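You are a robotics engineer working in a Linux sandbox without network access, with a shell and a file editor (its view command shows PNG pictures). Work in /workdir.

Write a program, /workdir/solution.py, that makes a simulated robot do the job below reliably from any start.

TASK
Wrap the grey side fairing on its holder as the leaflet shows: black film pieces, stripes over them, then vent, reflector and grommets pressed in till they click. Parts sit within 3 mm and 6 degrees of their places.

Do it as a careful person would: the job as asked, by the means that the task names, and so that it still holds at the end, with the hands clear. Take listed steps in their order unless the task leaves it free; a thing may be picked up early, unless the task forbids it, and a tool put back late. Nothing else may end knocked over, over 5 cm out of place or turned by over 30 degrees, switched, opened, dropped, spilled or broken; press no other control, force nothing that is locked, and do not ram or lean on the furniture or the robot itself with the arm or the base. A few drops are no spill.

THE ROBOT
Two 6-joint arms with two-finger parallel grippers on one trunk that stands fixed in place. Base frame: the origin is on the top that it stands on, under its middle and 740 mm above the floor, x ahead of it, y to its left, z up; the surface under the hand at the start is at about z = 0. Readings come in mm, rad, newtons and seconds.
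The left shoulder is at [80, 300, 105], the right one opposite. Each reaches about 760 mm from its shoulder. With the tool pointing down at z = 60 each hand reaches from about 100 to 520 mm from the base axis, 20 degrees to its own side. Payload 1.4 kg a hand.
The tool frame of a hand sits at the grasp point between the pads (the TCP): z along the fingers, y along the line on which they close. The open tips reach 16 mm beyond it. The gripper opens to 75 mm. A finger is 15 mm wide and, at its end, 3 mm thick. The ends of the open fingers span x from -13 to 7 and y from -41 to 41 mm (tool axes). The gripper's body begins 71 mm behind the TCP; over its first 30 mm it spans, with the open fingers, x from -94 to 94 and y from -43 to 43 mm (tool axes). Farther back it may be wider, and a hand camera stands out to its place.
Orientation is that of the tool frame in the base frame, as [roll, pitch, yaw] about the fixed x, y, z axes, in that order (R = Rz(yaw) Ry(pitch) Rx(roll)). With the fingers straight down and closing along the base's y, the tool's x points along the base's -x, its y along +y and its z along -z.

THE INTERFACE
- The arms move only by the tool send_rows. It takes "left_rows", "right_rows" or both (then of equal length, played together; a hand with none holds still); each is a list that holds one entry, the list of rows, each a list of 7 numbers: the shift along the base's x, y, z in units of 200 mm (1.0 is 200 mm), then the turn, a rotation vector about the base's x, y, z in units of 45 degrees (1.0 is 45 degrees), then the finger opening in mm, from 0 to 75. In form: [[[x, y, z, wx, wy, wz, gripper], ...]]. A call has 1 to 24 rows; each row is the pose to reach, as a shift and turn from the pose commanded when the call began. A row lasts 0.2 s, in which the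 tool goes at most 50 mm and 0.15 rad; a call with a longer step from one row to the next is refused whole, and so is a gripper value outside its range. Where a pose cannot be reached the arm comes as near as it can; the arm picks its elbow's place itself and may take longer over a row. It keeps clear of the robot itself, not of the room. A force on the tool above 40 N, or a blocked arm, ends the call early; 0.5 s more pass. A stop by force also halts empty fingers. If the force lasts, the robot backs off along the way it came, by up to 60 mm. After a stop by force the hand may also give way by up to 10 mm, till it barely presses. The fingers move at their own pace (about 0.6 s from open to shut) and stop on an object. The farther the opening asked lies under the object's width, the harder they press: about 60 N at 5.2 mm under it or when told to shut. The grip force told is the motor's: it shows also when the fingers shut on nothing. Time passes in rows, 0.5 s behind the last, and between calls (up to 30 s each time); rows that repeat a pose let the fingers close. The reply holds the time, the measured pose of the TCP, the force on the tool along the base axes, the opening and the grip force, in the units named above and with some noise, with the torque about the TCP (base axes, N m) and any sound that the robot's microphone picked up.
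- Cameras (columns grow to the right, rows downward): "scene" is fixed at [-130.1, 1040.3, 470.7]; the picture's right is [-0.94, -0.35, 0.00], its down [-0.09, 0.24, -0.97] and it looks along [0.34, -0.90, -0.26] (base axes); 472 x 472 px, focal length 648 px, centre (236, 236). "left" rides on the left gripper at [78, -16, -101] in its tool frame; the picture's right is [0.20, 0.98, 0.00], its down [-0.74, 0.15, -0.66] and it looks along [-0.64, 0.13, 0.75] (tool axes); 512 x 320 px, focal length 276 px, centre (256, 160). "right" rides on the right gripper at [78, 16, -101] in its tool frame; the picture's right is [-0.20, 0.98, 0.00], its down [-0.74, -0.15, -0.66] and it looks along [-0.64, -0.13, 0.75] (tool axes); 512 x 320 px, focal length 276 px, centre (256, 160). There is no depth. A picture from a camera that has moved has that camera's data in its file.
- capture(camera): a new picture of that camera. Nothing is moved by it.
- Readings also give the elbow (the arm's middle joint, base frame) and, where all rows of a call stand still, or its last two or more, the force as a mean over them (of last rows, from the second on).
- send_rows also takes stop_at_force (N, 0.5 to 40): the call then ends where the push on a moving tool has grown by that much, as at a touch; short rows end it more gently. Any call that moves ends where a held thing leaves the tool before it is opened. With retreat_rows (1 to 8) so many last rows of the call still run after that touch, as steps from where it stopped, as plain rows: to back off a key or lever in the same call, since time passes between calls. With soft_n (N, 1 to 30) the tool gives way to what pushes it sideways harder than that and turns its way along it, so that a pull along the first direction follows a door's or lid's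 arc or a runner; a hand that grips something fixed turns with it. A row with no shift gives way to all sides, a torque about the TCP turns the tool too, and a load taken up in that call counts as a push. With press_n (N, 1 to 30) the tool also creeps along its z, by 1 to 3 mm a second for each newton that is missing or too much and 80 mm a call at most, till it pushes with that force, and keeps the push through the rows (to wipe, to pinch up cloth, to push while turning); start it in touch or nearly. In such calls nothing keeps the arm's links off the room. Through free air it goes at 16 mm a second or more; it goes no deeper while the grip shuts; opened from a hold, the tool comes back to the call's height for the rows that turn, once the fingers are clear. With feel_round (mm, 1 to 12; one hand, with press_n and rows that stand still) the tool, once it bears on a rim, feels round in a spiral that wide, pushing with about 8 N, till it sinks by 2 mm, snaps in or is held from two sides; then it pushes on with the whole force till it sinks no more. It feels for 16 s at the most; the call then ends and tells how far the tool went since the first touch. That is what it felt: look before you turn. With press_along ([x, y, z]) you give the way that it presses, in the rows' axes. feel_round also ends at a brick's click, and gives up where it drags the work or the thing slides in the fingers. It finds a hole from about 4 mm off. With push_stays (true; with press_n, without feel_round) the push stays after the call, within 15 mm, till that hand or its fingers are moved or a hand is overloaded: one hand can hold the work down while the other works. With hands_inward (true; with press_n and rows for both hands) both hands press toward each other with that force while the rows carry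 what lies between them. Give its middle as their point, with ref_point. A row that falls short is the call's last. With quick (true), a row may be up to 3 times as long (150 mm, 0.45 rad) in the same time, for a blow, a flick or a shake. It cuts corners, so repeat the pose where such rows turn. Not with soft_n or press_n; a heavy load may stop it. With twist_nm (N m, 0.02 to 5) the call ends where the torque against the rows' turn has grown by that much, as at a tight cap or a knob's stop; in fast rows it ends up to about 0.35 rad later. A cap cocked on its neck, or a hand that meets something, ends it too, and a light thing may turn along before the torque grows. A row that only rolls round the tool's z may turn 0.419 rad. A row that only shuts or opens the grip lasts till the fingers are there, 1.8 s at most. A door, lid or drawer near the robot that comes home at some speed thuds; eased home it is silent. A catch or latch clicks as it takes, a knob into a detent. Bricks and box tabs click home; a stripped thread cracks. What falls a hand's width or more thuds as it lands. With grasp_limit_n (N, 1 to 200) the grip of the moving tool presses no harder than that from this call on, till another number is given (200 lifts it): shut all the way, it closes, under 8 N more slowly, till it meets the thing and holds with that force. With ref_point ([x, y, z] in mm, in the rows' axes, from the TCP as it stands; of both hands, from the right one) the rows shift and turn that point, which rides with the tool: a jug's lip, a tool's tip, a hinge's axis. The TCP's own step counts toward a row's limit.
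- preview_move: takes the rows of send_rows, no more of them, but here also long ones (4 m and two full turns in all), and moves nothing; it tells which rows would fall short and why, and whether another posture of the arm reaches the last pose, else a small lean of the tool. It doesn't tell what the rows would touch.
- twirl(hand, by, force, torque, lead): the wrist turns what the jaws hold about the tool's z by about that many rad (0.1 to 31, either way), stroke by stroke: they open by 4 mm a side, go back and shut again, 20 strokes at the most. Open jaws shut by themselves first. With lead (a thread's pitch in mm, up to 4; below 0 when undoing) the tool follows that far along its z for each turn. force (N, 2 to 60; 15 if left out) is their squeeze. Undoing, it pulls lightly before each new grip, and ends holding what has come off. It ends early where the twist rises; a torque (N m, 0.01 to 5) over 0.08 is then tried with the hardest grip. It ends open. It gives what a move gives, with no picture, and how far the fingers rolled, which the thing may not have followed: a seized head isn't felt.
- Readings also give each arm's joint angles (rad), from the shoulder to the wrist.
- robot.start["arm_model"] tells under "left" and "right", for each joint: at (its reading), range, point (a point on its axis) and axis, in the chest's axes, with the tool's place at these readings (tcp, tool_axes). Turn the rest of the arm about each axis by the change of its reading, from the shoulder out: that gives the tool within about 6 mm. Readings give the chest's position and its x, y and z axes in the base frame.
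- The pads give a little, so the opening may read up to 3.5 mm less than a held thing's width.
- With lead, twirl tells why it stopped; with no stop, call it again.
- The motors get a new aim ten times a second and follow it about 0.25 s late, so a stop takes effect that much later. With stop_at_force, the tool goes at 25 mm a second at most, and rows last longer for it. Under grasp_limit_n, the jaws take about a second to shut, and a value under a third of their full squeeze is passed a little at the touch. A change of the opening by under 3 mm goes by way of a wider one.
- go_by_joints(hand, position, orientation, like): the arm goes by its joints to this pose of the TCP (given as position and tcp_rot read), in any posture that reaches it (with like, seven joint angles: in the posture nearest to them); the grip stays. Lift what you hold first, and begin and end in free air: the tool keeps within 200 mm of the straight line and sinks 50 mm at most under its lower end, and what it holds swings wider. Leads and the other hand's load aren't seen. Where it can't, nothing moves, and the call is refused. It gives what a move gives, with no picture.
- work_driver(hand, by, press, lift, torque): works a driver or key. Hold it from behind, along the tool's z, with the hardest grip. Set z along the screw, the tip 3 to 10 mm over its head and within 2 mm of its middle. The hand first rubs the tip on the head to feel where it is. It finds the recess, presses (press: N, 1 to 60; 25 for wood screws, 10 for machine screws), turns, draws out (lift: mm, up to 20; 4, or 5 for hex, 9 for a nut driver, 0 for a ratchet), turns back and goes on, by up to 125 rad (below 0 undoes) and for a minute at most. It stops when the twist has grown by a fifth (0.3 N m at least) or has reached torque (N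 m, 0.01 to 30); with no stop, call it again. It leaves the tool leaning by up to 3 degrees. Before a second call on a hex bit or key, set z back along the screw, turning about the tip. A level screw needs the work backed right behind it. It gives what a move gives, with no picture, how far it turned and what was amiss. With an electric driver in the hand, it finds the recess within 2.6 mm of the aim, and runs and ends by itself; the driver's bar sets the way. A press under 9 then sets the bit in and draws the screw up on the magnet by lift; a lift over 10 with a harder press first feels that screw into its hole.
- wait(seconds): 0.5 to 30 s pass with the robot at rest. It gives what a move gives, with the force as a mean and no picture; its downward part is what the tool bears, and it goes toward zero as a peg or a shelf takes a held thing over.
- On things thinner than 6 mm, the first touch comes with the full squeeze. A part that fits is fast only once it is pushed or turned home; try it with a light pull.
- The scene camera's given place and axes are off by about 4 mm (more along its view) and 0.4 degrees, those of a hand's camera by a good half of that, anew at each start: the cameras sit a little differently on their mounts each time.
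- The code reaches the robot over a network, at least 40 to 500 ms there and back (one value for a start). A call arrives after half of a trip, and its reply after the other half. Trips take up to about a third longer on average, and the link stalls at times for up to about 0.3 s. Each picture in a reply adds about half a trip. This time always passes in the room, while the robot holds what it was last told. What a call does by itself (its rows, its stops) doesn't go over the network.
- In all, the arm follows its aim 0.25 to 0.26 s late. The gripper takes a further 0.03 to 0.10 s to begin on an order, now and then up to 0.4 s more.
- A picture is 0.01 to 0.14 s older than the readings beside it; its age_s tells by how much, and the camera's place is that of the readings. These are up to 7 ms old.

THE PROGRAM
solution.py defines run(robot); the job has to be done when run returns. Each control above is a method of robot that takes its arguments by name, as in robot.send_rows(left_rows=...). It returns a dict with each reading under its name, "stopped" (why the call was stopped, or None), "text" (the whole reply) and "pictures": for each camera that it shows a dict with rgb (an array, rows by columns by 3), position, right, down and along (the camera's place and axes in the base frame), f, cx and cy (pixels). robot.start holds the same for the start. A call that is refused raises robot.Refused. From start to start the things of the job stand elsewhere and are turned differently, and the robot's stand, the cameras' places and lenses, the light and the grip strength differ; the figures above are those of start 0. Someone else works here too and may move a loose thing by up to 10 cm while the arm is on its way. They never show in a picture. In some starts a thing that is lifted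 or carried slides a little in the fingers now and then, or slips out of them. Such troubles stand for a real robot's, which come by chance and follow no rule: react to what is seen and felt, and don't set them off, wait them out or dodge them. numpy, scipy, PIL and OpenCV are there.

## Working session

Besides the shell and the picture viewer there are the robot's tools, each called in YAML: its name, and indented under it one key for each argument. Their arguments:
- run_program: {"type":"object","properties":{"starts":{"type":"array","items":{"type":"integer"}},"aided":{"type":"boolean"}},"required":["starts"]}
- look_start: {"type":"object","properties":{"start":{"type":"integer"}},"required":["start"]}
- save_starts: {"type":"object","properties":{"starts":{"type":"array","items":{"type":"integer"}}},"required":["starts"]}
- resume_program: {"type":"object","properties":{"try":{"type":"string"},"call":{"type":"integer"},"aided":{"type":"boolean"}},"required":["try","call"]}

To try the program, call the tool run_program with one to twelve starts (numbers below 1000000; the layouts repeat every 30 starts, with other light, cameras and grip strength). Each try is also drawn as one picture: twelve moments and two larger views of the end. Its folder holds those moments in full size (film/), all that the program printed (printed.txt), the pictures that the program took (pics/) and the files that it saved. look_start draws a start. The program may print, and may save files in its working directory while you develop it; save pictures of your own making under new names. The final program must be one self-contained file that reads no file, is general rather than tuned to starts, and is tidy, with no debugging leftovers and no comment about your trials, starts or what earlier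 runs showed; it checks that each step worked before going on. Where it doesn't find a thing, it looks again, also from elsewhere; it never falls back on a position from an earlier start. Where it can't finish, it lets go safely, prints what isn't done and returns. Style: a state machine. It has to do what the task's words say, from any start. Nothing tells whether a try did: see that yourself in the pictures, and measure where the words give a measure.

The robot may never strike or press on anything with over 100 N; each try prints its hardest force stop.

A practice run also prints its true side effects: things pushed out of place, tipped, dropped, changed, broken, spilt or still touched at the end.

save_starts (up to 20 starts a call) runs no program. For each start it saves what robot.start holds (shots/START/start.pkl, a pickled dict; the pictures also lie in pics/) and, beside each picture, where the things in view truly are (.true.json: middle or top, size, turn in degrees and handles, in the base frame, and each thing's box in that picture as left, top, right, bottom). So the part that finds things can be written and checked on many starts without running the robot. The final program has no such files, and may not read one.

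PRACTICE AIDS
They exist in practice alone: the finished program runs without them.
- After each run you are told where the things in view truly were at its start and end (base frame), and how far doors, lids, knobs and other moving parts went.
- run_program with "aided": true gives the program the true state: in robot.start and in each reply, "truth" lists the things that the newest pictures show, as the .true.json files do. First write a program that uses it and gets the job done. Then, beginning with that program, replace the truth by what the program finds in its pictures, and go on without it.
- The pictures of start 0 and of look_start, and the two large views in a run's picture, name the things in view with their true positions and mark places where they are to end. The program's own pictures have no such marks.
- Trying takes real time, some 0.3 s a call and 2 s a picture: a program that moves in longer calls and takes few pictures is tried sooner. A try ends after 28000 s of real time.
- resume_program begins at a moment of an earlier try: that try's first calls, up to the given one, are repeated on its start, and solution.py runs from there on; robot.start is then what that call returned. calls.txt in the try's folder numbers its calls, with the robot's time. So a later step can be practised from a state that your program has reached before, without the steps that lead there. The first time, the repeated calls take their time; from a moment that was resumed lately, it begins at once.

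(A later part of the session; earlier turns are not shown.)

```bash
cd /workdir && cat src/d_things.py src/f_find.py && ls runs | tail -30 | tr '\n' ' '
```

```text
# ---------------------------------------------------------------------- shapes of the things

TOLERANCE, TURN_TOLERANCE = 3, deg(6)

# The fairing's frame: x from nose to tail, y away from the robot, z up from the bench.
TOP = np.array([(-58.6, -13.9, 42), (43.2, -13.9, 42), (43.2, 19.8, 42), (-58.6, 19.8, 42)])
RIM = np.array([(-136.2, 9.4, 25.0), (-95.9, -38.0, 33.8), (-86.4, -49.3, 30.0), (39.6, -57.1, 27.3),
                (74.8, -39.0, 33.5), (105.5, -23.2, 25.2), (95.2, 42.8, 28.0), (77.1, 45.2, 32.9),
                (-40.5, 61.1, 27.2), (-85.9, 36.5, 36.0)])
FOOT = RIM[[0, 2, 3, 5, 6, 8]] * (1, 1, 0) + (0, 0, 13)
FACETS = {'near': np.vstack([TOP[0], RIM[1:5], TOP[1]]), 'tail': np.vstack([TOP[1], RIM[4:8], TOP[2]]),
          'far': np.vstack([TOP[2], RIM[7:], TOP[3]]), 'nose': np.vstack([TOP[3], RIM[9], RIM[:2], TOP[0]])}
SLOT = np.array([(-50.4, -3.2, 42), (7.5, -7.2, 42), (7.5, 12.7, 42), (-50.4, 8.7, 42)])
REFLECTOR_HOLE = vec(27.35, 2.77, 42)
LUG_HOLES = np.array([(29.4, 68.3, 24.1), (122.05, 10.5, 24.1), (-52.4, -68.0, 24.1)])
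TRAY = np.array([(-1, -1, 0), (1, -1, 0), (1, 1, 0), (-1, 1, 0)]) * (148, 94, 0) + (0, 0, 20)


def plane_through(polygon):
    normal = unit(np.cross(polygon, np.roll(polygon, -1, 0)).sum(0))
    return np.r_[normal, normal @ polygon.mean(0)]


def wall(a, b):
    normal = unit(np.cross(b - a, Z))
    return np.r_[normal, normal @ a]


def inset(polygon, margin):
    walls = np.array([wall(a, b) for a, b in sides(polygon)])
    return np.array([np.r_[np.linalg.solve([u[:2], v[:2]], [u[3] - margin, v[3] - margin]), 0]
                     for u, v in zip(np.roll(walls, 1, 0), walls)])


FAIRING = Solid([plane_through(face) for face in (TOP, *FACETS.values())] + [wall(a, b) for a, b in sides(FOOT)])


# A film that juts out this far begins to hang down.
BENDING_LENGTH = 48
# A film whose far end rests at this slope still slides; once it lies flat its glue clings.
RESTING_SLOPE = deg(11)


class Film:
    """A film piece. Its frame lies in its middle, with x pointing away from the tab.

    target is its place on the fairing and on_liner its place on its hand's liner block. It bends
    like a chain of plates. The fingertips reach to x = held on the first plate, hinge before its end.
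    A shape of the film is its shift (x, y) and heading from the target, its sideways lean, and
    the slopes of its plates.
    """

    def __init__(self, name, hand, facet, lane, kind=DARK_GREY, stripe=None):
        self.name, self.hand, self.facet, self.kind = name, hand, facet, kind
        plane = plane_through(FACETS[facet])
        self.target = frame(FACETS[facet].mean(0), SIDE[hand] * X, plane[:3])
        if stripe is None:
            outline = inset(apply(inv(self.target), FACETS[facet]) * (1, 1, 0), 1.5)
            middle = (outline.min(0) + outline.max(0)) / 2
            self.outline, self.target = outline - middle, self.target @ shift(middle)
        else:
            x, y, length, slant = stripe
            self.target[:3, 3] = x, y, (plane[3] - plane[:2] @ (x, y)) / plane[2]
            self.outline = np.array([(u * (length - abs(slant)) / 2 + v * slant / 2, 6 * v, 0)
                                     for u, v in ((-1, -1), (1, -1), (1, 1), (-1, 1))])
        self.length = np.ptp(self.outline[:, 0])
        self.on_liner = shift([self.length / 2 - 108, lane, 70.5])
        self.broad = np.ptp(self.outline[:, 1]) > 55
        self.joints = np.linspace(-0.5, 0.5, round(self.length / 23.5) + 1) * self.length
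        self.held = min(self.joints[1] - 9.5, self.joints[0] + 14)
        self.hinge, self.free = self.joints[1] - self.held, self.length / 2 - self.held
        low, high = self.span(self.held - 4)
        leeway = max((high - low) / 2 - 12, 0)
        foremost = self.outline[self.outline[:, 0].argmin(), 1]
        self.hold = vec(self.held, np.clip(foremost, (low + high) / 2 - leeway, (low + high) / 2 + leeway), 0)

    def span(self, x):
        """From where to where in y the film reaches at x."""
        ys = [a[1] + (b[1] - a[1]) * (x - a[0]) / (b[0] - a[0]) for a, b in sides(self.outline)
              if (a[0] <= x) != (b[0] <= x)]
        return min(ys), max(ys)

    def line(self, slopes):
        """How far the end of each plate is ahead of and below the hold."""
        lengths = np.diff(np.r_[self.held, self.joints[1:]])
        return np.cumsum(np.c_[np.cos(slopes), np.sin(slopes)] * lengths[:, None], 0)

    @functools.lru_cache(None)
    def droop(self, pitch, height=np.inf):
        """The plates' slopes when the tab is held at this pitch and height over a surface."""
        link = self.joints[1] - self.joints[0]
        widths, hinges = (vec(*(np.ptp(self.span(x)) for x in self.joints[1:-1] + off)) for off in (link / 2, 0.01))

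        def slopes(bends):
            return pitch + np.r_[0, np.cumsum(bends)]

        def energy(bends):
            down = self.line(slopes(bends))[:, 1]
            return ((BENDING_LENGTH / link) ** 3 * hinges @ bends ** 2 - widths @ (down[1:] + down[:-1]) / link
                    + 10 * (np.maximum(down - height, 0) ** 2).sum())

        return slopes(minimize(energy, np.r_[-pitch, np.zeros(len(hinges) - 1)]).x)

    @functools.lru_cache(None)
    def heights(self, pitch):
        """How high over a surface the tab is when the film lies flat, rests on its far end, and hangs free."""
        heights = np.linspace(0.2, 1, 17) * self.line(self.droop(pitch))[-1, 1]
        lying = 4 + 10 * np.sin(pitch)
        resting = np.interp(RESTING_SLOPE, [self.droop(pitch, height)[-1] for height in heights], heights)
        return lying, max(resting, lying + 3), heights[-1]

    def bent(self, shape, points):
        """Where points of the film are, in the target's frame, when it has that shape."""
        x, y, heading, lean, *slopes = shape
        back, up = (np.interp(points[..., 0], self.joints,
                              np.r_[np.cumsum((np.diff(self.joints) * part(slopes))[::-1])[::-1], 0])
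                    for part in (np.cos, np.sin))
        points = np.stack([np.maximum(points[..., 0], self.length / 2) - back, points[..., 1] + lean * up, up], -1)
        return apply(shift([x, y, 0]) @ turn(Z, heading), points)

    def plates(self):
        """Points on the outline of each plate."""
        return np.array([[(x, y, 0) for x in np.linspace(a + 0.1, b - 0.1, 4) for y in self.span(x)]
                         for a, b in zip(self.joints, self.joints[1:])])

    def spots(self, spacing, margin):
        """Points all over the film, row after row from the tab on."""
        ends = vec(margin - self.length / 2), vec(self.length / 2 - margin)
        points = []
        for k, x in enumerate(ends[0] + np.r_[0, spaced(*ends, spacing)] * (ends[1] - ends[0])):
            low, high = self.span(x)
            half = max((high - low) / 2 - margin, 0)
            ys = (low + high) / 2 + (np.linspace(-half, half, 1 + int(np.ceil(2 * half / spacing))) if half > 3 else 0)
            points += [(x, y, 0) for y in np.atleast_1d(ys)[::(-1) ** k]]
        return np.array(points)


FILMS = [Film('long film', 'right', 'near', 74.2),
         Film('tapered film', 'left', 'far', -74.2),
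         Film('pointed film', 'left', 'nose', 8.2),
         Film('short film', 'right', 'tail', -5.9),
         Film('red stripe', 'left', 'far', 84.5, RED, (-5.1, 33.0, 80, -10)),
         Film('teal stripe', 'right', 'near', -84.4, TEAL, (-10.6, -27.15, 102, 10))]

# A liner block's frame: x from the edge with the tabs to the back, z up from the bench.
LINER = np.array([(-1, -1, 0), (1, -1, 0), (1, 1, 0), (-1, 1, 0)]) * (82.3, 102.5, 0) + (0, 0, 70)


def lathe(*rings):
    """The corners of a round convex body with these (radius, z) rings."""
    circle = apply(turn(Z, np.arange(20) * np.pi / 10), X)
    return np.vstack([radius * circle + z * Z for radius, z in rings])


def slab(*corner_pairs):
    """The corners of a convex body: each (x, y, z) and its mirror image in y."""
    return np.vstack([corner_pairs, np.multiply(corner_pairs, (1, -1, 1))])


class Part:
    """A kind of press-in part. Its frame lies under its head, with the peg along -z.

    The first of its convex pieces is the one that the pads hold, at the height grip_at.
    """

    def __init__(self, name, pieces, places, grip_at, lens=False, bore=0):
        self.name, self.pieces, self.places, self.grip_at = name, pieces, places, grip_at
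        self.lens, self.bore = lens, bore
        points = np.vstack(pieces)
        self.low, self.high = points.min(0), points.max(0)
        self.middle, self.radius = (self.low + self.high) / 2, norm(self.high - self.low) / 2
        self.points, self.depth = points, -self.low[2]
        self.round = self.high[0] < 1.2 * self.high[1]
        if self.round:
            tilts = [(heading, tilt, 0) for tilt in range(0, 181, 18)
                     for heading in 360 * spaced([0], [360 * np.sin(deg(tilt))], 18)]
        else:
            tilts = itertools.product(range(0, 360, 10), [0], range(0, 360, 30))
        self.attitudes = np.array([turn(Z, a) @ turn(Y, b) @ turn(X, c) for a, b, c in deg(list(tilts))])

    def edges(self, view, pose):
        edges = Edges.outline(self.pieces, [DARK] * len(self.pieces), view, pose)
        sight = unit(apply(inv(pose), view.eye))[2]
        if self.lens and sight > 0:
            return Edges.join([edges[edges.points[:, 2] < 6.3], Edges.outline(self.pieces[-1:], [ORANGE], view, pose)])
        if self.bore and abs(sight) > 0.5:
            return Edges.join([edges, Edges.circle((self.high if sight > 0 else self.low) * Z, self.bore, DARK, 10)])
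        return edges


LOUVRES = [slab((x - 3, w, 2.1), (x + 3, w, 2.1), (x + 1.4, w, 11.9), (x + 2.1, w, 11.9))
           for x, w in np.linspace((-24.2, 5.6), (23.8, 9.2), 7)]
VENT = Part('vent', [*np.roll(LOUVRES, 4, 0),
    slab((-32.4, 9.6, 0), (-32.4, 9.6, 2.1), (32.4, 13.9, 0), (32.4, 13.9, 2.1)),
    slab((-28, 5.3, 0), (-28, 5.3, -7), (28, 9.3, 0), (28, 9.3, -7))], {'vent': SLOT.mean(0)}, 7)
REFLECTOR = Part('reflector', [lathe((11.9, 0), (11.9, 6.3)), lathe((3, 0), (3, -9)),
                               lathe((11.1, 6.4), (11.1, 9), (9, 11))], {'reflector': REFLECTOR_HOLE}, 3.5, lens=True)
GROMMET = Part('grommet', [lathe((9.3, 0), (9.3, 8.4), (8, 9.6)), lathe((5.5, 0), (5.5, -6.2), (4.3, -7.4))],
               {f'grommet {k + 1}': hole for k, hole in enumerate(LUG_HOLES)}, 4.5, bore=2.5)
PARTS = [VENT, REFLECTOR, GROMMET]


# ---------------------------------------------------------------------------- finding things

FREE = vec(30, 30, 30, 0.15, 0.15, 0.15)
NEARLY_KNOWN = vec(3, 3, 2, 0.015, 0.015, 0.015)


def step_up(value, level, width):
    return np.clip((value - level) / width + 0.5, 0, 1)


def whiteness(light, warm, red):
    return 2 * step_up(light, 0.75, 0.3) * step_up(-np.hypot(warm, red), -0.22, 0.12) - 1


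def finger_edges(view, pose):
    pieces = finger_pieces(view.opening)
    edges = Edges.outline(pieces, [DARK_GREY] * len(pieces), view, pose)
    return edges[edges.points[:, 2] > -50]


def fairing_edges(view, pose, done):
    """The edges that the fairing shows when the things in done are on it."""
    eye = apply(inv(pose), view.eye)
    rim, foot = Edges.polygon(RIM, GREY, 4), Edges.polygon(FOOT, GREY, 4)
    several = [rim[rim.facing(eye) < 0], foot[foot.facing(eye) > 0.1]]
    wrapped = {film.facet for film in FILMS if film.name in done}
    for name, facet in FACETS.items():
        if name not in wrapped:
            several.append(Edges.line(facet[-1], facet[0], CREASE, 4))
            if not wrapped:
                several.append(Edges.line(facet[0], facet[1], CREASE, 4))
    for film in FILMS[:4]:
        if film.name in done:
            edges = Edges.polygon(film.outline, DARK, 4).at(done[film.name])
            several.append(edges[edges.points[:, 2] > 41])
    openings = [Edges.circle(hole, 5.4, WOODEN) for k, hole in enumerate(LUG_HOLES) if f'grommet {k + 1}' not in done]
    if 'vent' not in done:
        openings += [Edges.polygon(SLOT, DARK, 3), Edges.circle(REFLECTOR_HOLE, 3.3, DARK)]
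    edges = Edges.join(several + [e[e.facing(eye) > -0.1] for e in openings])
    return edges[~FAIRING.hides(edges.points, eye)]


def fit_fairing(view, guess, done, spread=FREE, reaches=(10, 7, 5, 3, 2, 2)):
    """The fairing's pose in the view, or None."""
    fit = Fit([view], lambda v, pose: fairing_edges(v, pose, done), guess, spread, reaches)
    return fit if fit.found >= 45 and fit.share > 0.62 else None


def spot_fairing(view, low, high):
    """Looks for the grey fairing on its wooden holder in this area."""
    pose, score = match_plan(view, 28, low, high, lambda light, warm, red: 1 - 2 * step_up(warm, 0.22, 0.15),
                             [(TRAY * 1.1, -0.6), (FOOT, 1)], deg(np.arange(-120, -59, 5)))
    return fit_fairing(view, pose, (), reaches=(16, 12, 10, 7, 5, 3, 2, 2)) if score > 0.3 else None


def fit_block(view, guess, films, spread=FREE, reaches=(10, 7, 5, 3, 2, 2)):
    """The pose of a liner block that bears these films, or None."""
    border = Edges.polygon(LINER, BRIGHT, 4)
    several = []
    for film in films:
        low, high = film.span(-83 - film.on_liner[0, 3]) + film.on_liner[1, 3]
        border = border[(border.points[:, 0] > -80) | (abs(border.points[:, 1] - (low + high) / 2) > (high - low) / 2 + 3)]
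        edges = Edges.polygon(film.outline, film.kind, 3).at(film.on_liner)
        several.append(edges[edges.points[:, 0] > -80])
    edges = Edges.join([border] + several)
    fit = Fit([view], lambda v, pose: edges, guess, spread, reaches)
    return fit if fit.found >= 50 and fit.share > 0.7 else None


def spot_block(view, films, low, high):
    """Looks for a liner block that bears these films in this area."""
    pattern = [(LINER * 1.22, -0.7), (LINER, 1)] + [(apply(f.on_liner, f.outline), -1) for f in films]
    pose, score = match_plan(view, 70, low, high, whiteness, pattern, deg(np.arange(-60, 61, 4)))
    return fit_block(view, pose, films, reaches=(14, 10, 7, 5, 3, 2, 2)) if score > 0.3 else None


def film_coloured(film, light, warm, red):
    if film.kind == RED:
        return (red > 0.7) & (light < 1)
    return (red < -0.6) if film.kind == TEAL else (light < 0.62) & (abs(warm) < 0.4)


def fit_film(view, film, target, expected):
    """The shape, near the expected one, of a film whose far end rests on the fairing; or None."""
    slopes = expected[4:]
    flat = Edges.polygon(film.outline, film.kind, 2)
    flat = flat[flat.points[:, 0] > (film.held if slopes.any() else -np.inf)]
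    height = np.r_[0, 0, 0, 0, np.diff(film.joints) * np.cos(slopes)]
    prior = (np.diag(np.r_[10, 15, 0.2, 0.04, 0.03, np.where(slopes[1:] > 0.02, 0.07, 0.02)] ** -2.0)
             + np.outer(height, height) / 2.5 ** 2)

    def placed(shape, points):
        return apply(target, film.bent(shape, points))

    def fitted(shape):
        for reach in (10, 7, 5, 3, 2, 2):
            edges = flat[view.shows(placed(shape, flat.points))]
            if len(edges) < 20:
                return 0, 0, shape
            points, along, outward = (placed(shape, edges.points + 0.3 * way) for way in (0, edges.along, edges.outward))
            seen = Edges(points, unit(along - points), unit(outward - points), edges.kinds)
            normal, misses, found = search_edges(view, seen, reach)
            moved = view.project(np.array([placed(shape + step, edges.points) for step in 1e-3 * np.eye(len(shape))]))
            rates = 1e3 * ((moved - view.project(points)) * normal).sum(-1).T
            step, _, count = best_step(rates, misses, found, reach, prior * 2.5, shape - expected)
            shape = shape + step
        return count, count / len(edges), shape

    swings = np.arange(-21, 22, 7) / film.free
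    count, share, shape = max((fitted(expected + np.r_[x, -film.held * swing, swing, 0, 0 * slopes])
                               for x in (0, -7, 7) for swing in swings), key=lambda fit: fit[0])
    inside = placed(shape, film.spots(5, 3))
    inside = inside[view.shows(inside)]
    if count < 20 or share < 0.55 or len(inside) < 4:
        return None
    return shape if film_coloured(film, *view.colours(view.project(inside))).mean() > 0.7 else None


def part_colours(view):
    """For each pixel, how much it looks like black plastic, and how much like the reflector's lens."""
    light, warm, red = view.colours()
    return (step_up(-light, -0.5, 0.14) * step_up(-warm, -0.33, 0.14),
            step_up(warm, 0.88, 0.2) * step_up(-red / np.maximum(warm, 0.1), -0.615, 0.04))


def spot_parts(view):
    """Blobs that may be loose parts: for each its place, its kind and how unlike that kind it is."""
    spots = []
    black, orange = part_colours(view)
    blocked = cv2.dilate(view.covered, np.ones((3, 3)), borderValue=1)
    for mask, kinds in ((black, ((VENT, 70, 30), (GROMMET, 22, 19))), (orange, ((REFLECTOR, 23, 20),))):
        mask = cv2.morphologyEx(((mask > 0.5) & (view.covered == 0)).astype(np.uint8), cv2.MORPH_OPEN, np.ones((3, 3)))
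        for outline in cv2.findContours(mask, cv2.RETR_EXTERNAL, cv2.CHAIN_APPROX_NONE)[0]:
            centre, size, _ = cv2.minAreaRect(outline)
            point = view.on_level(vec(*centre) + 0.5, 11)
            size = (np.sort(size)[::-1] + 1) * view.depth(point) / view.focal
            doubt, kind = min(((abs(np.log(size / usual)).sum(), kind) for kind, *usual in kinds), key=lambda k: k[0])
            doubt += 0.25 * blocked[outline[:, 0, 1], outline[:, 0, 0]].any()
            if doubt < 1.1 and view.depth(point) < 520:
                spots.append((point, kind, doubt))
    return spots


def match_part(view, part, near, attitudes, reach):
    """For each attitude of the part: how well it matches within reach of a point, and on which ray."""
    scale = 1.2 * view.focal / view.depth(near)
    half, wander = int(part.radius / 1.2) + 4, int(reach / 1.2)
    cells = np.arange(-half - wander, half + wander + 1)
    centre = view.project(near)
    black, orange = part_colours(view)
    evidence = (2 * np.dstack([black, orange, np.maximum(black, orange * part.lens)]) - 1) * (view.covered == 0)[..., None]
    evidence[[0, -1]] = evidence[:, [0, -1]] = 0
    patch = sample(evidence.astype(np.float32), centre + scale * np.dstack(np.meshgrid(cells, cells)))
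    scores, rays = [], []
    for attitude in attitudes:
        pose, drawing = shift(near) @ attitude @ shift(-part.middle), np.zeros((6 * half + 3,) * 2 + (3,), np.float32)
        paints = [(piece, (1, 0, 0)) for piece in part.pieces]
        if part.lens:
            paints = (paints[:-1] + [(part.pieces[-1], (0, 1, 0))])[::1 if apply(inv(pose), view.eye)[2] > 0 else -1]
        for piece, paint in paints:
            fill(drawing, 3 * ((view.project(apply(pose, piece)) - centre) / scale + half + 0.5), paint)
        kernel = cv2.resize(drawing, None, fx=1 / 3, fy=1 / 3, interpolation=cv2.INTER_AREA)
        inside = kernel.sum(-1)
        kernel[..., 2] = inside - cv2.dilate(inside, np.ones((3, 3)), iterations=3)
        _, score, _, spot = cv2.minMaxLoc(cv2.matchTemplate(patch, kernel / abs(kernel).sum(), cv2.TM_CCORR))
        scores.append(score)
        rays.append(view.ray(centre + scale * (vec(*spot) - wander)))
    return np.array(scores), np.array(rays)


def fit_jointly(views, part, pose, tilt):
    """Fits the part in views whose cameras may each be a little off."""
    views = [copy.copy(view) for view in views]
    for _ in range(2):
        for view in views:
            alone = Fit([view], part.edges, pose, (4, 4, 4, 1e-4, 1e-4, 1e-4), (8, 5, 3))
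            view.camera = shift(place(pose) - place(alone.pose)) @ view.camera
        fit = Fit(views, part.edges, pose, (2, 2, 2, tilt, tilt, 0.1), (4, 3, 2))
        pose = fit.pose
    return fit


def recognise(views, part, near):
    """The pose of such a part near a point, from views in different directions, or None."""
    def match(attitudes, reach):
        scores, rays = map(np.array, zip(*(match_part(view, part, near, attitudes, reach) for view in views)))
        across = np.eye(3) - rays[..., None] * rays[..., None, :]
        pull = sum(a @ view.eye for a, view in zip(across, views)) + 0.01 * near
        return scores.mean(0), np.linalg.solve(across.sum(0) + 0.01 * np.eye(3), pull[..., None])[..., 0]

    scores, middles = match(part.attitudes[::3], 24)
    near = middles[scores.argmax()]
    scores, middles = match(part.attitudes, 8)
    upright = part.attitudes[:, 2, 2] > 0.99
    best = (0.55, None)
    for k in [*np.argsort(-scores * upright)[:1 + 2 * (not part.round)], *np.argsort(-scores * ~upright)[:5]]:
        if scores[k] > 0.45:
            pose = shift(middles[k]) @ part.attitudes[k] @ shift(-part.middle)
            fit = fit_jointly(views, part, pose, 0.02 if upright[k] else 0.15)
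            best = max(best, (fit.share + 0.06 * upright[k], fit.pose), key=lambda b: b[0])
    return best[1]


def fit_part(view, part, guess, spread, reaches=(12, 9, 6, 4, 3, 2)):
    """The part's pose in the view, or None."""
    fit = Fit([view], part.edges, guess, spread, reaches)
    return fit if fit.found >= 14 and fit.share > 0.55 else None


051_start0 052_start0 052_start20 052_start30 052_start39 052_start40 052_start55 052_start6 052_start61 052_start67 052_start73 052_start74 052_start9 053_start73 054_start6 055_start13 055_start30 055_start39 055_start44 055_start51 055_start55 055_start56 055_start60 055_start61 055_start69 055_start73 055_start8 056_start8 057_start73 058_start61 
```

```bash
cd /workdir && ls *.py | tr '\n' ' '; cat x_part*.py; cat t_probe.py; sed -n 1,75p src/h_film.py; grep -l "STATE insert" runs/*/log.txt | tr '\n' ' '
```

```text
ba0.py ba1.py blk.py build.py cal3.py ck.py core.py ed.py fake.py fg.py fing.py fing2.py gm.py hook.py k0.py kin1.py lib.py mont.py mx.py plan.py pm.py pv.py rd.py replay.py scene.py sh.py shots.py solution.py t1.py t_chain.py t_chain2.py t_col.py t_droop.py t_f.py t_g.py t_gone.py t_h.py t_held.py t_hinge.py t_low.py t_lv.py t_ov.py t_parts.py t_path.py t_pin.py t_pin2.py t_pin3.py t_pin4.py t_plan.py t_prev.py t_prev2.py t_prev3.py t_prev4.py t_probe.py t_rec.py t_why.py t_why2.py tl.py vis.py x_all.py x_chk.py x_ease.py x_film.py x_land.py x_look.py x_mix.py x_peel.py x_prev.py x_short.py x_stick.py x_survey.py x_tilt.py zs.py import re,sys
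for run in sys.argv[1:]:
    print('==',run); line=''
    for l in open(f'runs/{run}/log.txt'):
        n=[float(x) for x in re.findall(r'-?\d+\.?\d*',l.split('] ',1)[-1])]
        if 'STATE insert' in l: print(line); line=l.split()[3]+': '
        elif '] probe' in l: line+='(%.1f,%.1f|%.0f%s) '%(n[2],n[3],n[4],'S' if 'snap' in l else '')
        elif '] push' in l: line+='P%d/%.0f/%.1f%s '%(-n[0],n[3],n[6],'S' if 'snap' in l else '')
        elif 'STATE press' in l: line+='TOP '
        elif 'heard: ' in l and 'snap' not in l: line+=l.split('heard: ')[1].strip()[:10]+' '
        elif 'Trouble:' in l or 'Error' in l: line+=l.strip()
    print(line)
# ------------------------------------------------------------------------------ sticking films

PITCHES, ROLLS = grid(deg(np.arange(10, 71, 5)), deg([0, -12, 12, -24, 24]))
SKEWS = deg(np.arange(-60, 61, 5))
BEFORE_TAB = shift(-24 * Z)
# As the fingers shut they draw back, so that the lower one lifts the tab's end on an arc of this radius.
SCOOP = 29
# A film is peeled at one of these angles to its liner.
PEEL_ANGLES = deg([70, 90])
ROCKING = deg([7, -7, 9, -9, 12, -12, 14, -14])
# The stations of the holding hand.
PINCHING, STARTED, PEELED, RAISED, HANGING, TRAILING, RESTING, LYING = range(8)
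# The tab's heights at the last four, as shares of the way from resting to hanging free or to lying flat.
SHARES = (1, 0.5, 0, -1)
# A broad film creeps back this far as it is let go.
CREEP = 0.7
CLINGING_SLOPE = deg(2.5)
PRESS = 6


def pinch_poses(side, skew, pitches, rolls):
    """The tool on a tab, in the film's axes: its pads slope down toward the film by the pitch."""
    return turn(Y, pitches) @ turn(X, rolls) @ turn(Z, skew) @ frame(np.zeros(3), side * Y, X)


def pinch_opening(pitch):
    return 2 * SCOOP * np.sin(np.minimum(pitch + deg(15), deg(72)))


def scooping(side, skew, opening):
    """From the pinch to where the tool is when the fingers are that far open, in the tool's frame."""
    beyond = SCOOP - np.sqrt(SCOOP ** 2 - (opening / 2) ** 2) + 0.05 * opening
    return shift(np.multiply.outer(beyond, vec(-side * np.sin(skew), 0, np.cos(skew))))


def cheapest_chain(costs, changes):
    """Picks a column in each row of costs; changes[k, i, j] is the price of going on from column i to j."""
    total, choices = costs[0], []
    for row, change in zip(costs[1:], changes):
        options = total[:, None] + change
        choices.append(options.argmin(0))
        total = options.min(0) + row
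    chain = [total.argmin()]
    for choice in reversed(choices):
        chain.append(choice[chain[-1]])
    return total.min(), chain[::-1]


class FilmWork:
    """The states that take one film from its liner to the fairing. Each returns the next state.

    One arm holds the film's tab. The other, the helper, watches it land and pins it down.
    """

    def __init__(self, cell, film):
        self.cell, self.film, self.name = cell, film, film.name
        self.holder = cell.arms[film.hand]
        self.helper = self.holder.other
        self.angle = self.side = self.skew = self.pitches = self.rolls = None
        self.offset, self.share, self.looks = np.zeros(3), 1, 0
        self.fairing = self.shape = self.waiting = None
        self.on_liner = film.on_liner

    def begin(self):
        return self.approach

    def recovery(self, state):
        """The state to go on with after trouble in that state."""
        return {self.pinch: self.find_again, self.peel: self.find_again,
                self.land: self.lift, self.steer: self.lift}.get(state, state)

    def give_up(self, state):
        """Lays a film that hangs from the hand back on its liner, and lets go."""
        arm = self.holder
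        if state in (self.carry, self.land, self.steer, self.lift):
runs/032_start0/log.txt runs/032_start5/log.txt runs/032_start7/log.txt runs/033_start0/log.txt runs/033_start5/log.txt runs/033_start60/log.txt runs/033_start67/log.txt cat: 'x_part*.py': No such file or directory
```

```bash
cd /workdir && python3 t_probe.py 032_start0 032_start5 032_start7 033_start0 033_start5 033_start60 033_start67; cat x_film.py; cat x_all.py; sed -n 75,135p src/h_film.py
```

```text
== 032_start0

vent: P-10/-0/1.7 P-24/20/-0.7 TOP P-24/17/0.1 
reflector: P-10/1/0.4 P-24/23/-0.7 TOP P-24/15/-0.2 
grommet: P-10/0/0.2 P-24/23/-2.7 TOP P-24/20/8.0 <run_path>.Trouble: neither arm can take the grommet where it lies
== 032_start5

vent: P-10/0/1.6 P-24/18/0.8 TOP P-24/-0/18.8 
reflector: P-10/-0/18.0 P-24/5/5.7 TOP P-24/10/-0.3 
grommet: P-10/0/-0.9 P-24/18/-9.1 pop TOP P-24/12/-10.2 thud <run_path>.Trouble: the grommet is no longer where it was
== 032_start7

vent: P-10/0/1.5 P-24/20/-2.1 pop TOP P-24/17/10.8 
reflector: P-10/-1/-0.3 P-24/22/10.0 TOP P-24/17/3.6 
grommet: P-10/0/0.3 P-24/20/-9.6 TOP P-24/16/0.7 
grommet: P-10/-1/-1.0 P-24/24/-6.6 TOP P-24/9/-12.9 
== 033_start0

vent: (3.6,0.9|-0) (1.4,-3.0|4) (0.5,-1.2|4) (1.1,-2.4|4) (1.4,-0.8|4) (1.6,-0.5|4) (-0.7,1.0|4) (2.4,-0.3|4) (2.9,0.9|0) (-2.1,0.8|3) (-0.3,-1.2|4) (-0.3,-0.9|4) (-0.3,0.9|3) P4/3/2.5 P6/7/0.5 P8/9/0.2 P10/11/-0.0 P12/13/-0.2 TOP P4/4/13.3 P6/6/13.1 P8/8/12.9 P10/10/12.7 P12/13/12.4 P15/15/12.1 P18/20/11.7 P22/21/10.7 
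reflector: (-2.0,-1.6|7) (1.3,0.2|7) (-2.1,-0.8|7) (-0.5,-1.9|7) (0.3,-2.6|7) (-1.4,-1.0|7) (-0.6,0.2|7) (0.7,1.4|2) (-1.8,0.2|7) (0.6,-1.3|7) (0.1,0.1|2) P4/5/2.0 P6/7/2.2 P8/8/2.0 P10/12/1.8 P12/13/1.7 TOP 
grommet: (-1.6,-1.6|5) (1.1,-1.6|6) (0.2,1.3|0) (-2.0,-0.7|6) (-1.6,0.8|6) (0.2,-1.5|6) (0.3,1.4|5) (-0.4,1.6|4) (1.7,1.6|0) (-1.2,-0.5|5) (0.7,1.2|-0) P4/4/-1.5 P6/6/-1.9 P8/9/-2.4 P10/8/-2.9 P12/12/-3.9S pop TOP 
grommet: (-1.2,0.3|1S) 
grommet: (-0.4,1.0|4) (0.9,-0.1|7) (-0.6,-1.7|7) (-1.5,-0.1|2) P4/6/1.8 P6/6/1.7 P8/9/1.5 P10/10/1.3 P12/11/1.1 TOP 
== 033_start5

vent: (3.2,-0.3|6) (2.9,-2.0|6) (2.5,-0.3|6) (2.1,-1.9|6) (2.4,0.9|6) (3.0,0.8|6) (0.1,0.4|1) (2.0,-1.2|6) (4.2,2.0|6) (-0.7,0.4|0) (1.5,-0.2|2) P4/2/-0.8 P6/5/-1.4 P8/8/-1.7 P10/10/-2.0 P12/12/-2.0 TOP 
reflector: (-1.5,-0.5|6) (1.7,0.0|6) (-2.8,1.0|6) (-0.5,-1.6|6) (2.1,-1.7|6) (-0.9,-0.4|6) (0.4,-0.6|6) (0.8,1.9|6) (-1.7,0.1|6) (-0.2,-0.7|6) (-1.2,-0.4|6) (-0.3,0.7|6) (0.8,-1.0|6) (0.5,0.4|6) (-1.1,-2.2|6) (2.2,-0.1|6) (0.1,0.9|6) (-2.4,2.2|6) (0.8,0.8|6) (1.0,-3.1|6) (-2.7,-0.2|6) (-1.0,2.3|0) P4/3/-1.2 P6/8/-1.6 P8/8/-1.8 P10/11/-2.1 P12/12/-2.4 TOP P4/3/8.5S 
grommet: (-0.9,-0.7|1) (0.8,-1.1|4) (0.7,0.7|1) (-2.7,-0.5|4) (-1.4,0.8|-0) (-0.4,-1.9|6) (0.2,1.2|0) (0.2,0.9|-0) (2.9,1.6|6) (-0.5,-0.9|5) (-1.5,0.7|0) P4/4/-0.5 P6/4/-0.8S pop TOP P4/4/7.6S <run_path>.Trouble: the grommet is no longer where it was
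== 033_start60

vent: (0.4,-0.9|1) (-0.8,-1.0|0) (0.6,1.3|6) (0.9,-0.8|0) (-0.5,-2.0|6) (-3.9,2.4|6) (-3.1,2.3|6) (1.0,-0.5|0) (-3.2,-2.7|6) (1.4,-1.1|-0) (-0.0,-1.6|-0) TOP <run_path>.Trouble: the reflector is no longer where it was
== 033_start67

vent: (-0.3,0.2|7) (-0.2,0.1|7) (3.4,0.2|8) (-0.1,-0.9|5) (0.0,-1.5|5) (-1.3,-0.1|4) (-1.3,0.4|4) (1.4,0.5|5) (-2.3,-0.7|3) (1.2,1.8|7) (0.2,0.3|5) (-1.0,-0.0|4) (-0.4,-0.5|4) (1.8,-1.1|4) (2.0,1.7|6) (0.3,2.4|6) (0.1,-2.0|6) (-1.5,2.4|6) (-2.6,-0.9|4) (1.3,2.1|6) (1.7,-0.6|5) (-1.3,1.3|6) (-1.5,-2.9|6) (-1.9,-0.3|0) TOP 
reflector: (0.9,0.5|-0) (0.4,-1.1|6) (-2.0,-1.9|6) (-0.9,-2.0|6) (-1.9,1.1|6) (0.4,-0.1|0) (-0.2,2.7|6) (2.5,1.3|6) (-1.3,-0.5|6) (1.1,-2.2|6) (-0.0,0.3|6) (0.5,-0.5|0) TOP 
grommet: (1.6,0.7|9) (1.2,-1.6|9) (0.1,-0.3|9) (0.7,-0.4|9) (0.7,0.4|9) (1.4,0.6|9) (-1.3,1.9|9) (1.9,0.5|9) (1.7,2.8|2) (-3.1,2.3|7) (-0.3,0.5|9) (1.1,0.0|9) (-1.5,-1.1|9) (0.3,-0.8|9) (-0.2,2.6|9) (-2.0,1.5|9) (2.4,2.4|2) TOP 
grommet: (-0.5,-1.0|2) TOP 

@dev
def run(robot):
    global SPACING
    job=make_job(robot); v=variant()%3
    SPACING=18
    if not RESUME: job.queue[1:]=[job.queue[i+1] for i in ((0,5,3),(1,4,2),(2,3,0))[v]]
    drive(job)
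@dev
def run(robot): drive(make_job(robot))
        if state in (self.carry, self.land, self.steer, self.lift):
            tools = self.tools()
            self.bring(tools[RAISED])
            arm.glide(*tools[RAISED::-1], pace=10)
        arm.set_grip(AJAR)
        arm.glide(arm.tool @ BEFORE_TAB, pace=6)

    @property
    def target(self):
        return self.cell.fairing @ self.film.target

    @property
    def lying(self):
        """The film's pose on the fairing, as last seen."""
        x, y, heading = self.shape[:3]
        return self.film.target @ shift([x, y, 0]) @ turn(Z, heading)

    # Planning.

    def natural(self, pitch, share):
        """The shape that the film should have at that height. Its far end trails in from beyond its place."""
        film = self.film
        height = np.interp(share, (-1, 0, 1), film.heights(pitch))
        ahead = (4 + 0.08 * film.free) * max(share, 0) + CREEP * film.broad
        return np.r_[ahead, 0, 0, 0, film.droop(pitch, height)]

    def stations(self, angle, pitches):
        """The hold on the film at each station, for each pitch."""
        film = self.film
        tab = self.cell.blocks[film.hand] @ self.on_liner @ shift(film.hold)
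        pinch = tab @ shift(film.hinge * ((1 - np.cos(pitches))[..., None] * X + np.sin(pitches)[..., None] * Z))
        slope = vec(1 - np.cos(angle), 0, np.sin(angle))
        peel = [tab @ shift(way) for way in (34 * slope, (film.free + 12) * slope, (film.free + 12) * slope + 16 * Z)]
        lay = [self.target @ shift([film.bent(self.natural(pitch, share), film.hold) + 16 * Z * (share == 1)
                                    for pitch in pitches]) for share in SHARES]
        return np.array(np.broadcast_arrays(pinch, *peel, *lay))

    def drawn_back(self, tools, pitches):
        """Where the holder may go when it has let go: back along the tab, straight or aslant."""
        return np.array([shift(apply(turn(Y, pitches), aside * Y - 22 * X) @ self.target[:3, :3].T) @ tools
                         for aside in (0, -12, 12)])

    def plan(self):
        """Chooses how the tab is pinched, and how the fingers lean at each station."""
        arm = self.holder
        liking = abs(PITCHES - deg(37)) / deg([10, 100, 100, 100, 60, 40, 20, 20])[:, None]
        liking[PINCHING] += np.where(PITCHES < deg(24), np.inf, np.maximum(PITCHES - deg(45), 0) / deg(2))
        liking += (ROLLS / deg(12)) ** 2 * vec(2, 1.5, 0.7, 0.2, 0.7, 1e9, 1e9, 1e9)[:, None]
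        change = 2 * (PITCHES[:, None] - PITCHES) ** 2 + 2 * (ROLLS[:, None] - ROLLS) ** 2
        stations = {angle: self.stations(angle, PITCHES) for angle in PEEL_ANGLES}
        best = (1e9, None)
        for price, angle, skew, side in sorted(((skew / deg(25)) ** 2 + 6 * (angle != PEEL_ANGLES[0]), angle, skew, side)
                                               for angle in PEEL_ANGLES for skew in SKEWS for side in (1, -1)):
            if price > best[0]:
                break
            tools = stations[angle] @ pinch_poses(side, skew, PITCHES, ROLLS)
            costs = liking + arm.strain(tools.reshape(-1, 4, 4), SHUT).reshape(liking.shape)
            for away in (scooping(side, skew, pinch_opening(PITCHES)), BEFORE_TAB):
                costs[PINCHING] += arm.strain(tools[PINCHING] @ away, pinch_opening(deg(35)))
            costs[LYING] += np.min([arm.strain(away, AJAR) for away in self.drawn_back(tools[LYING], PITCHES)], 0)
            for rock in ROCKING[2:4] if self.film.broad else ():
```

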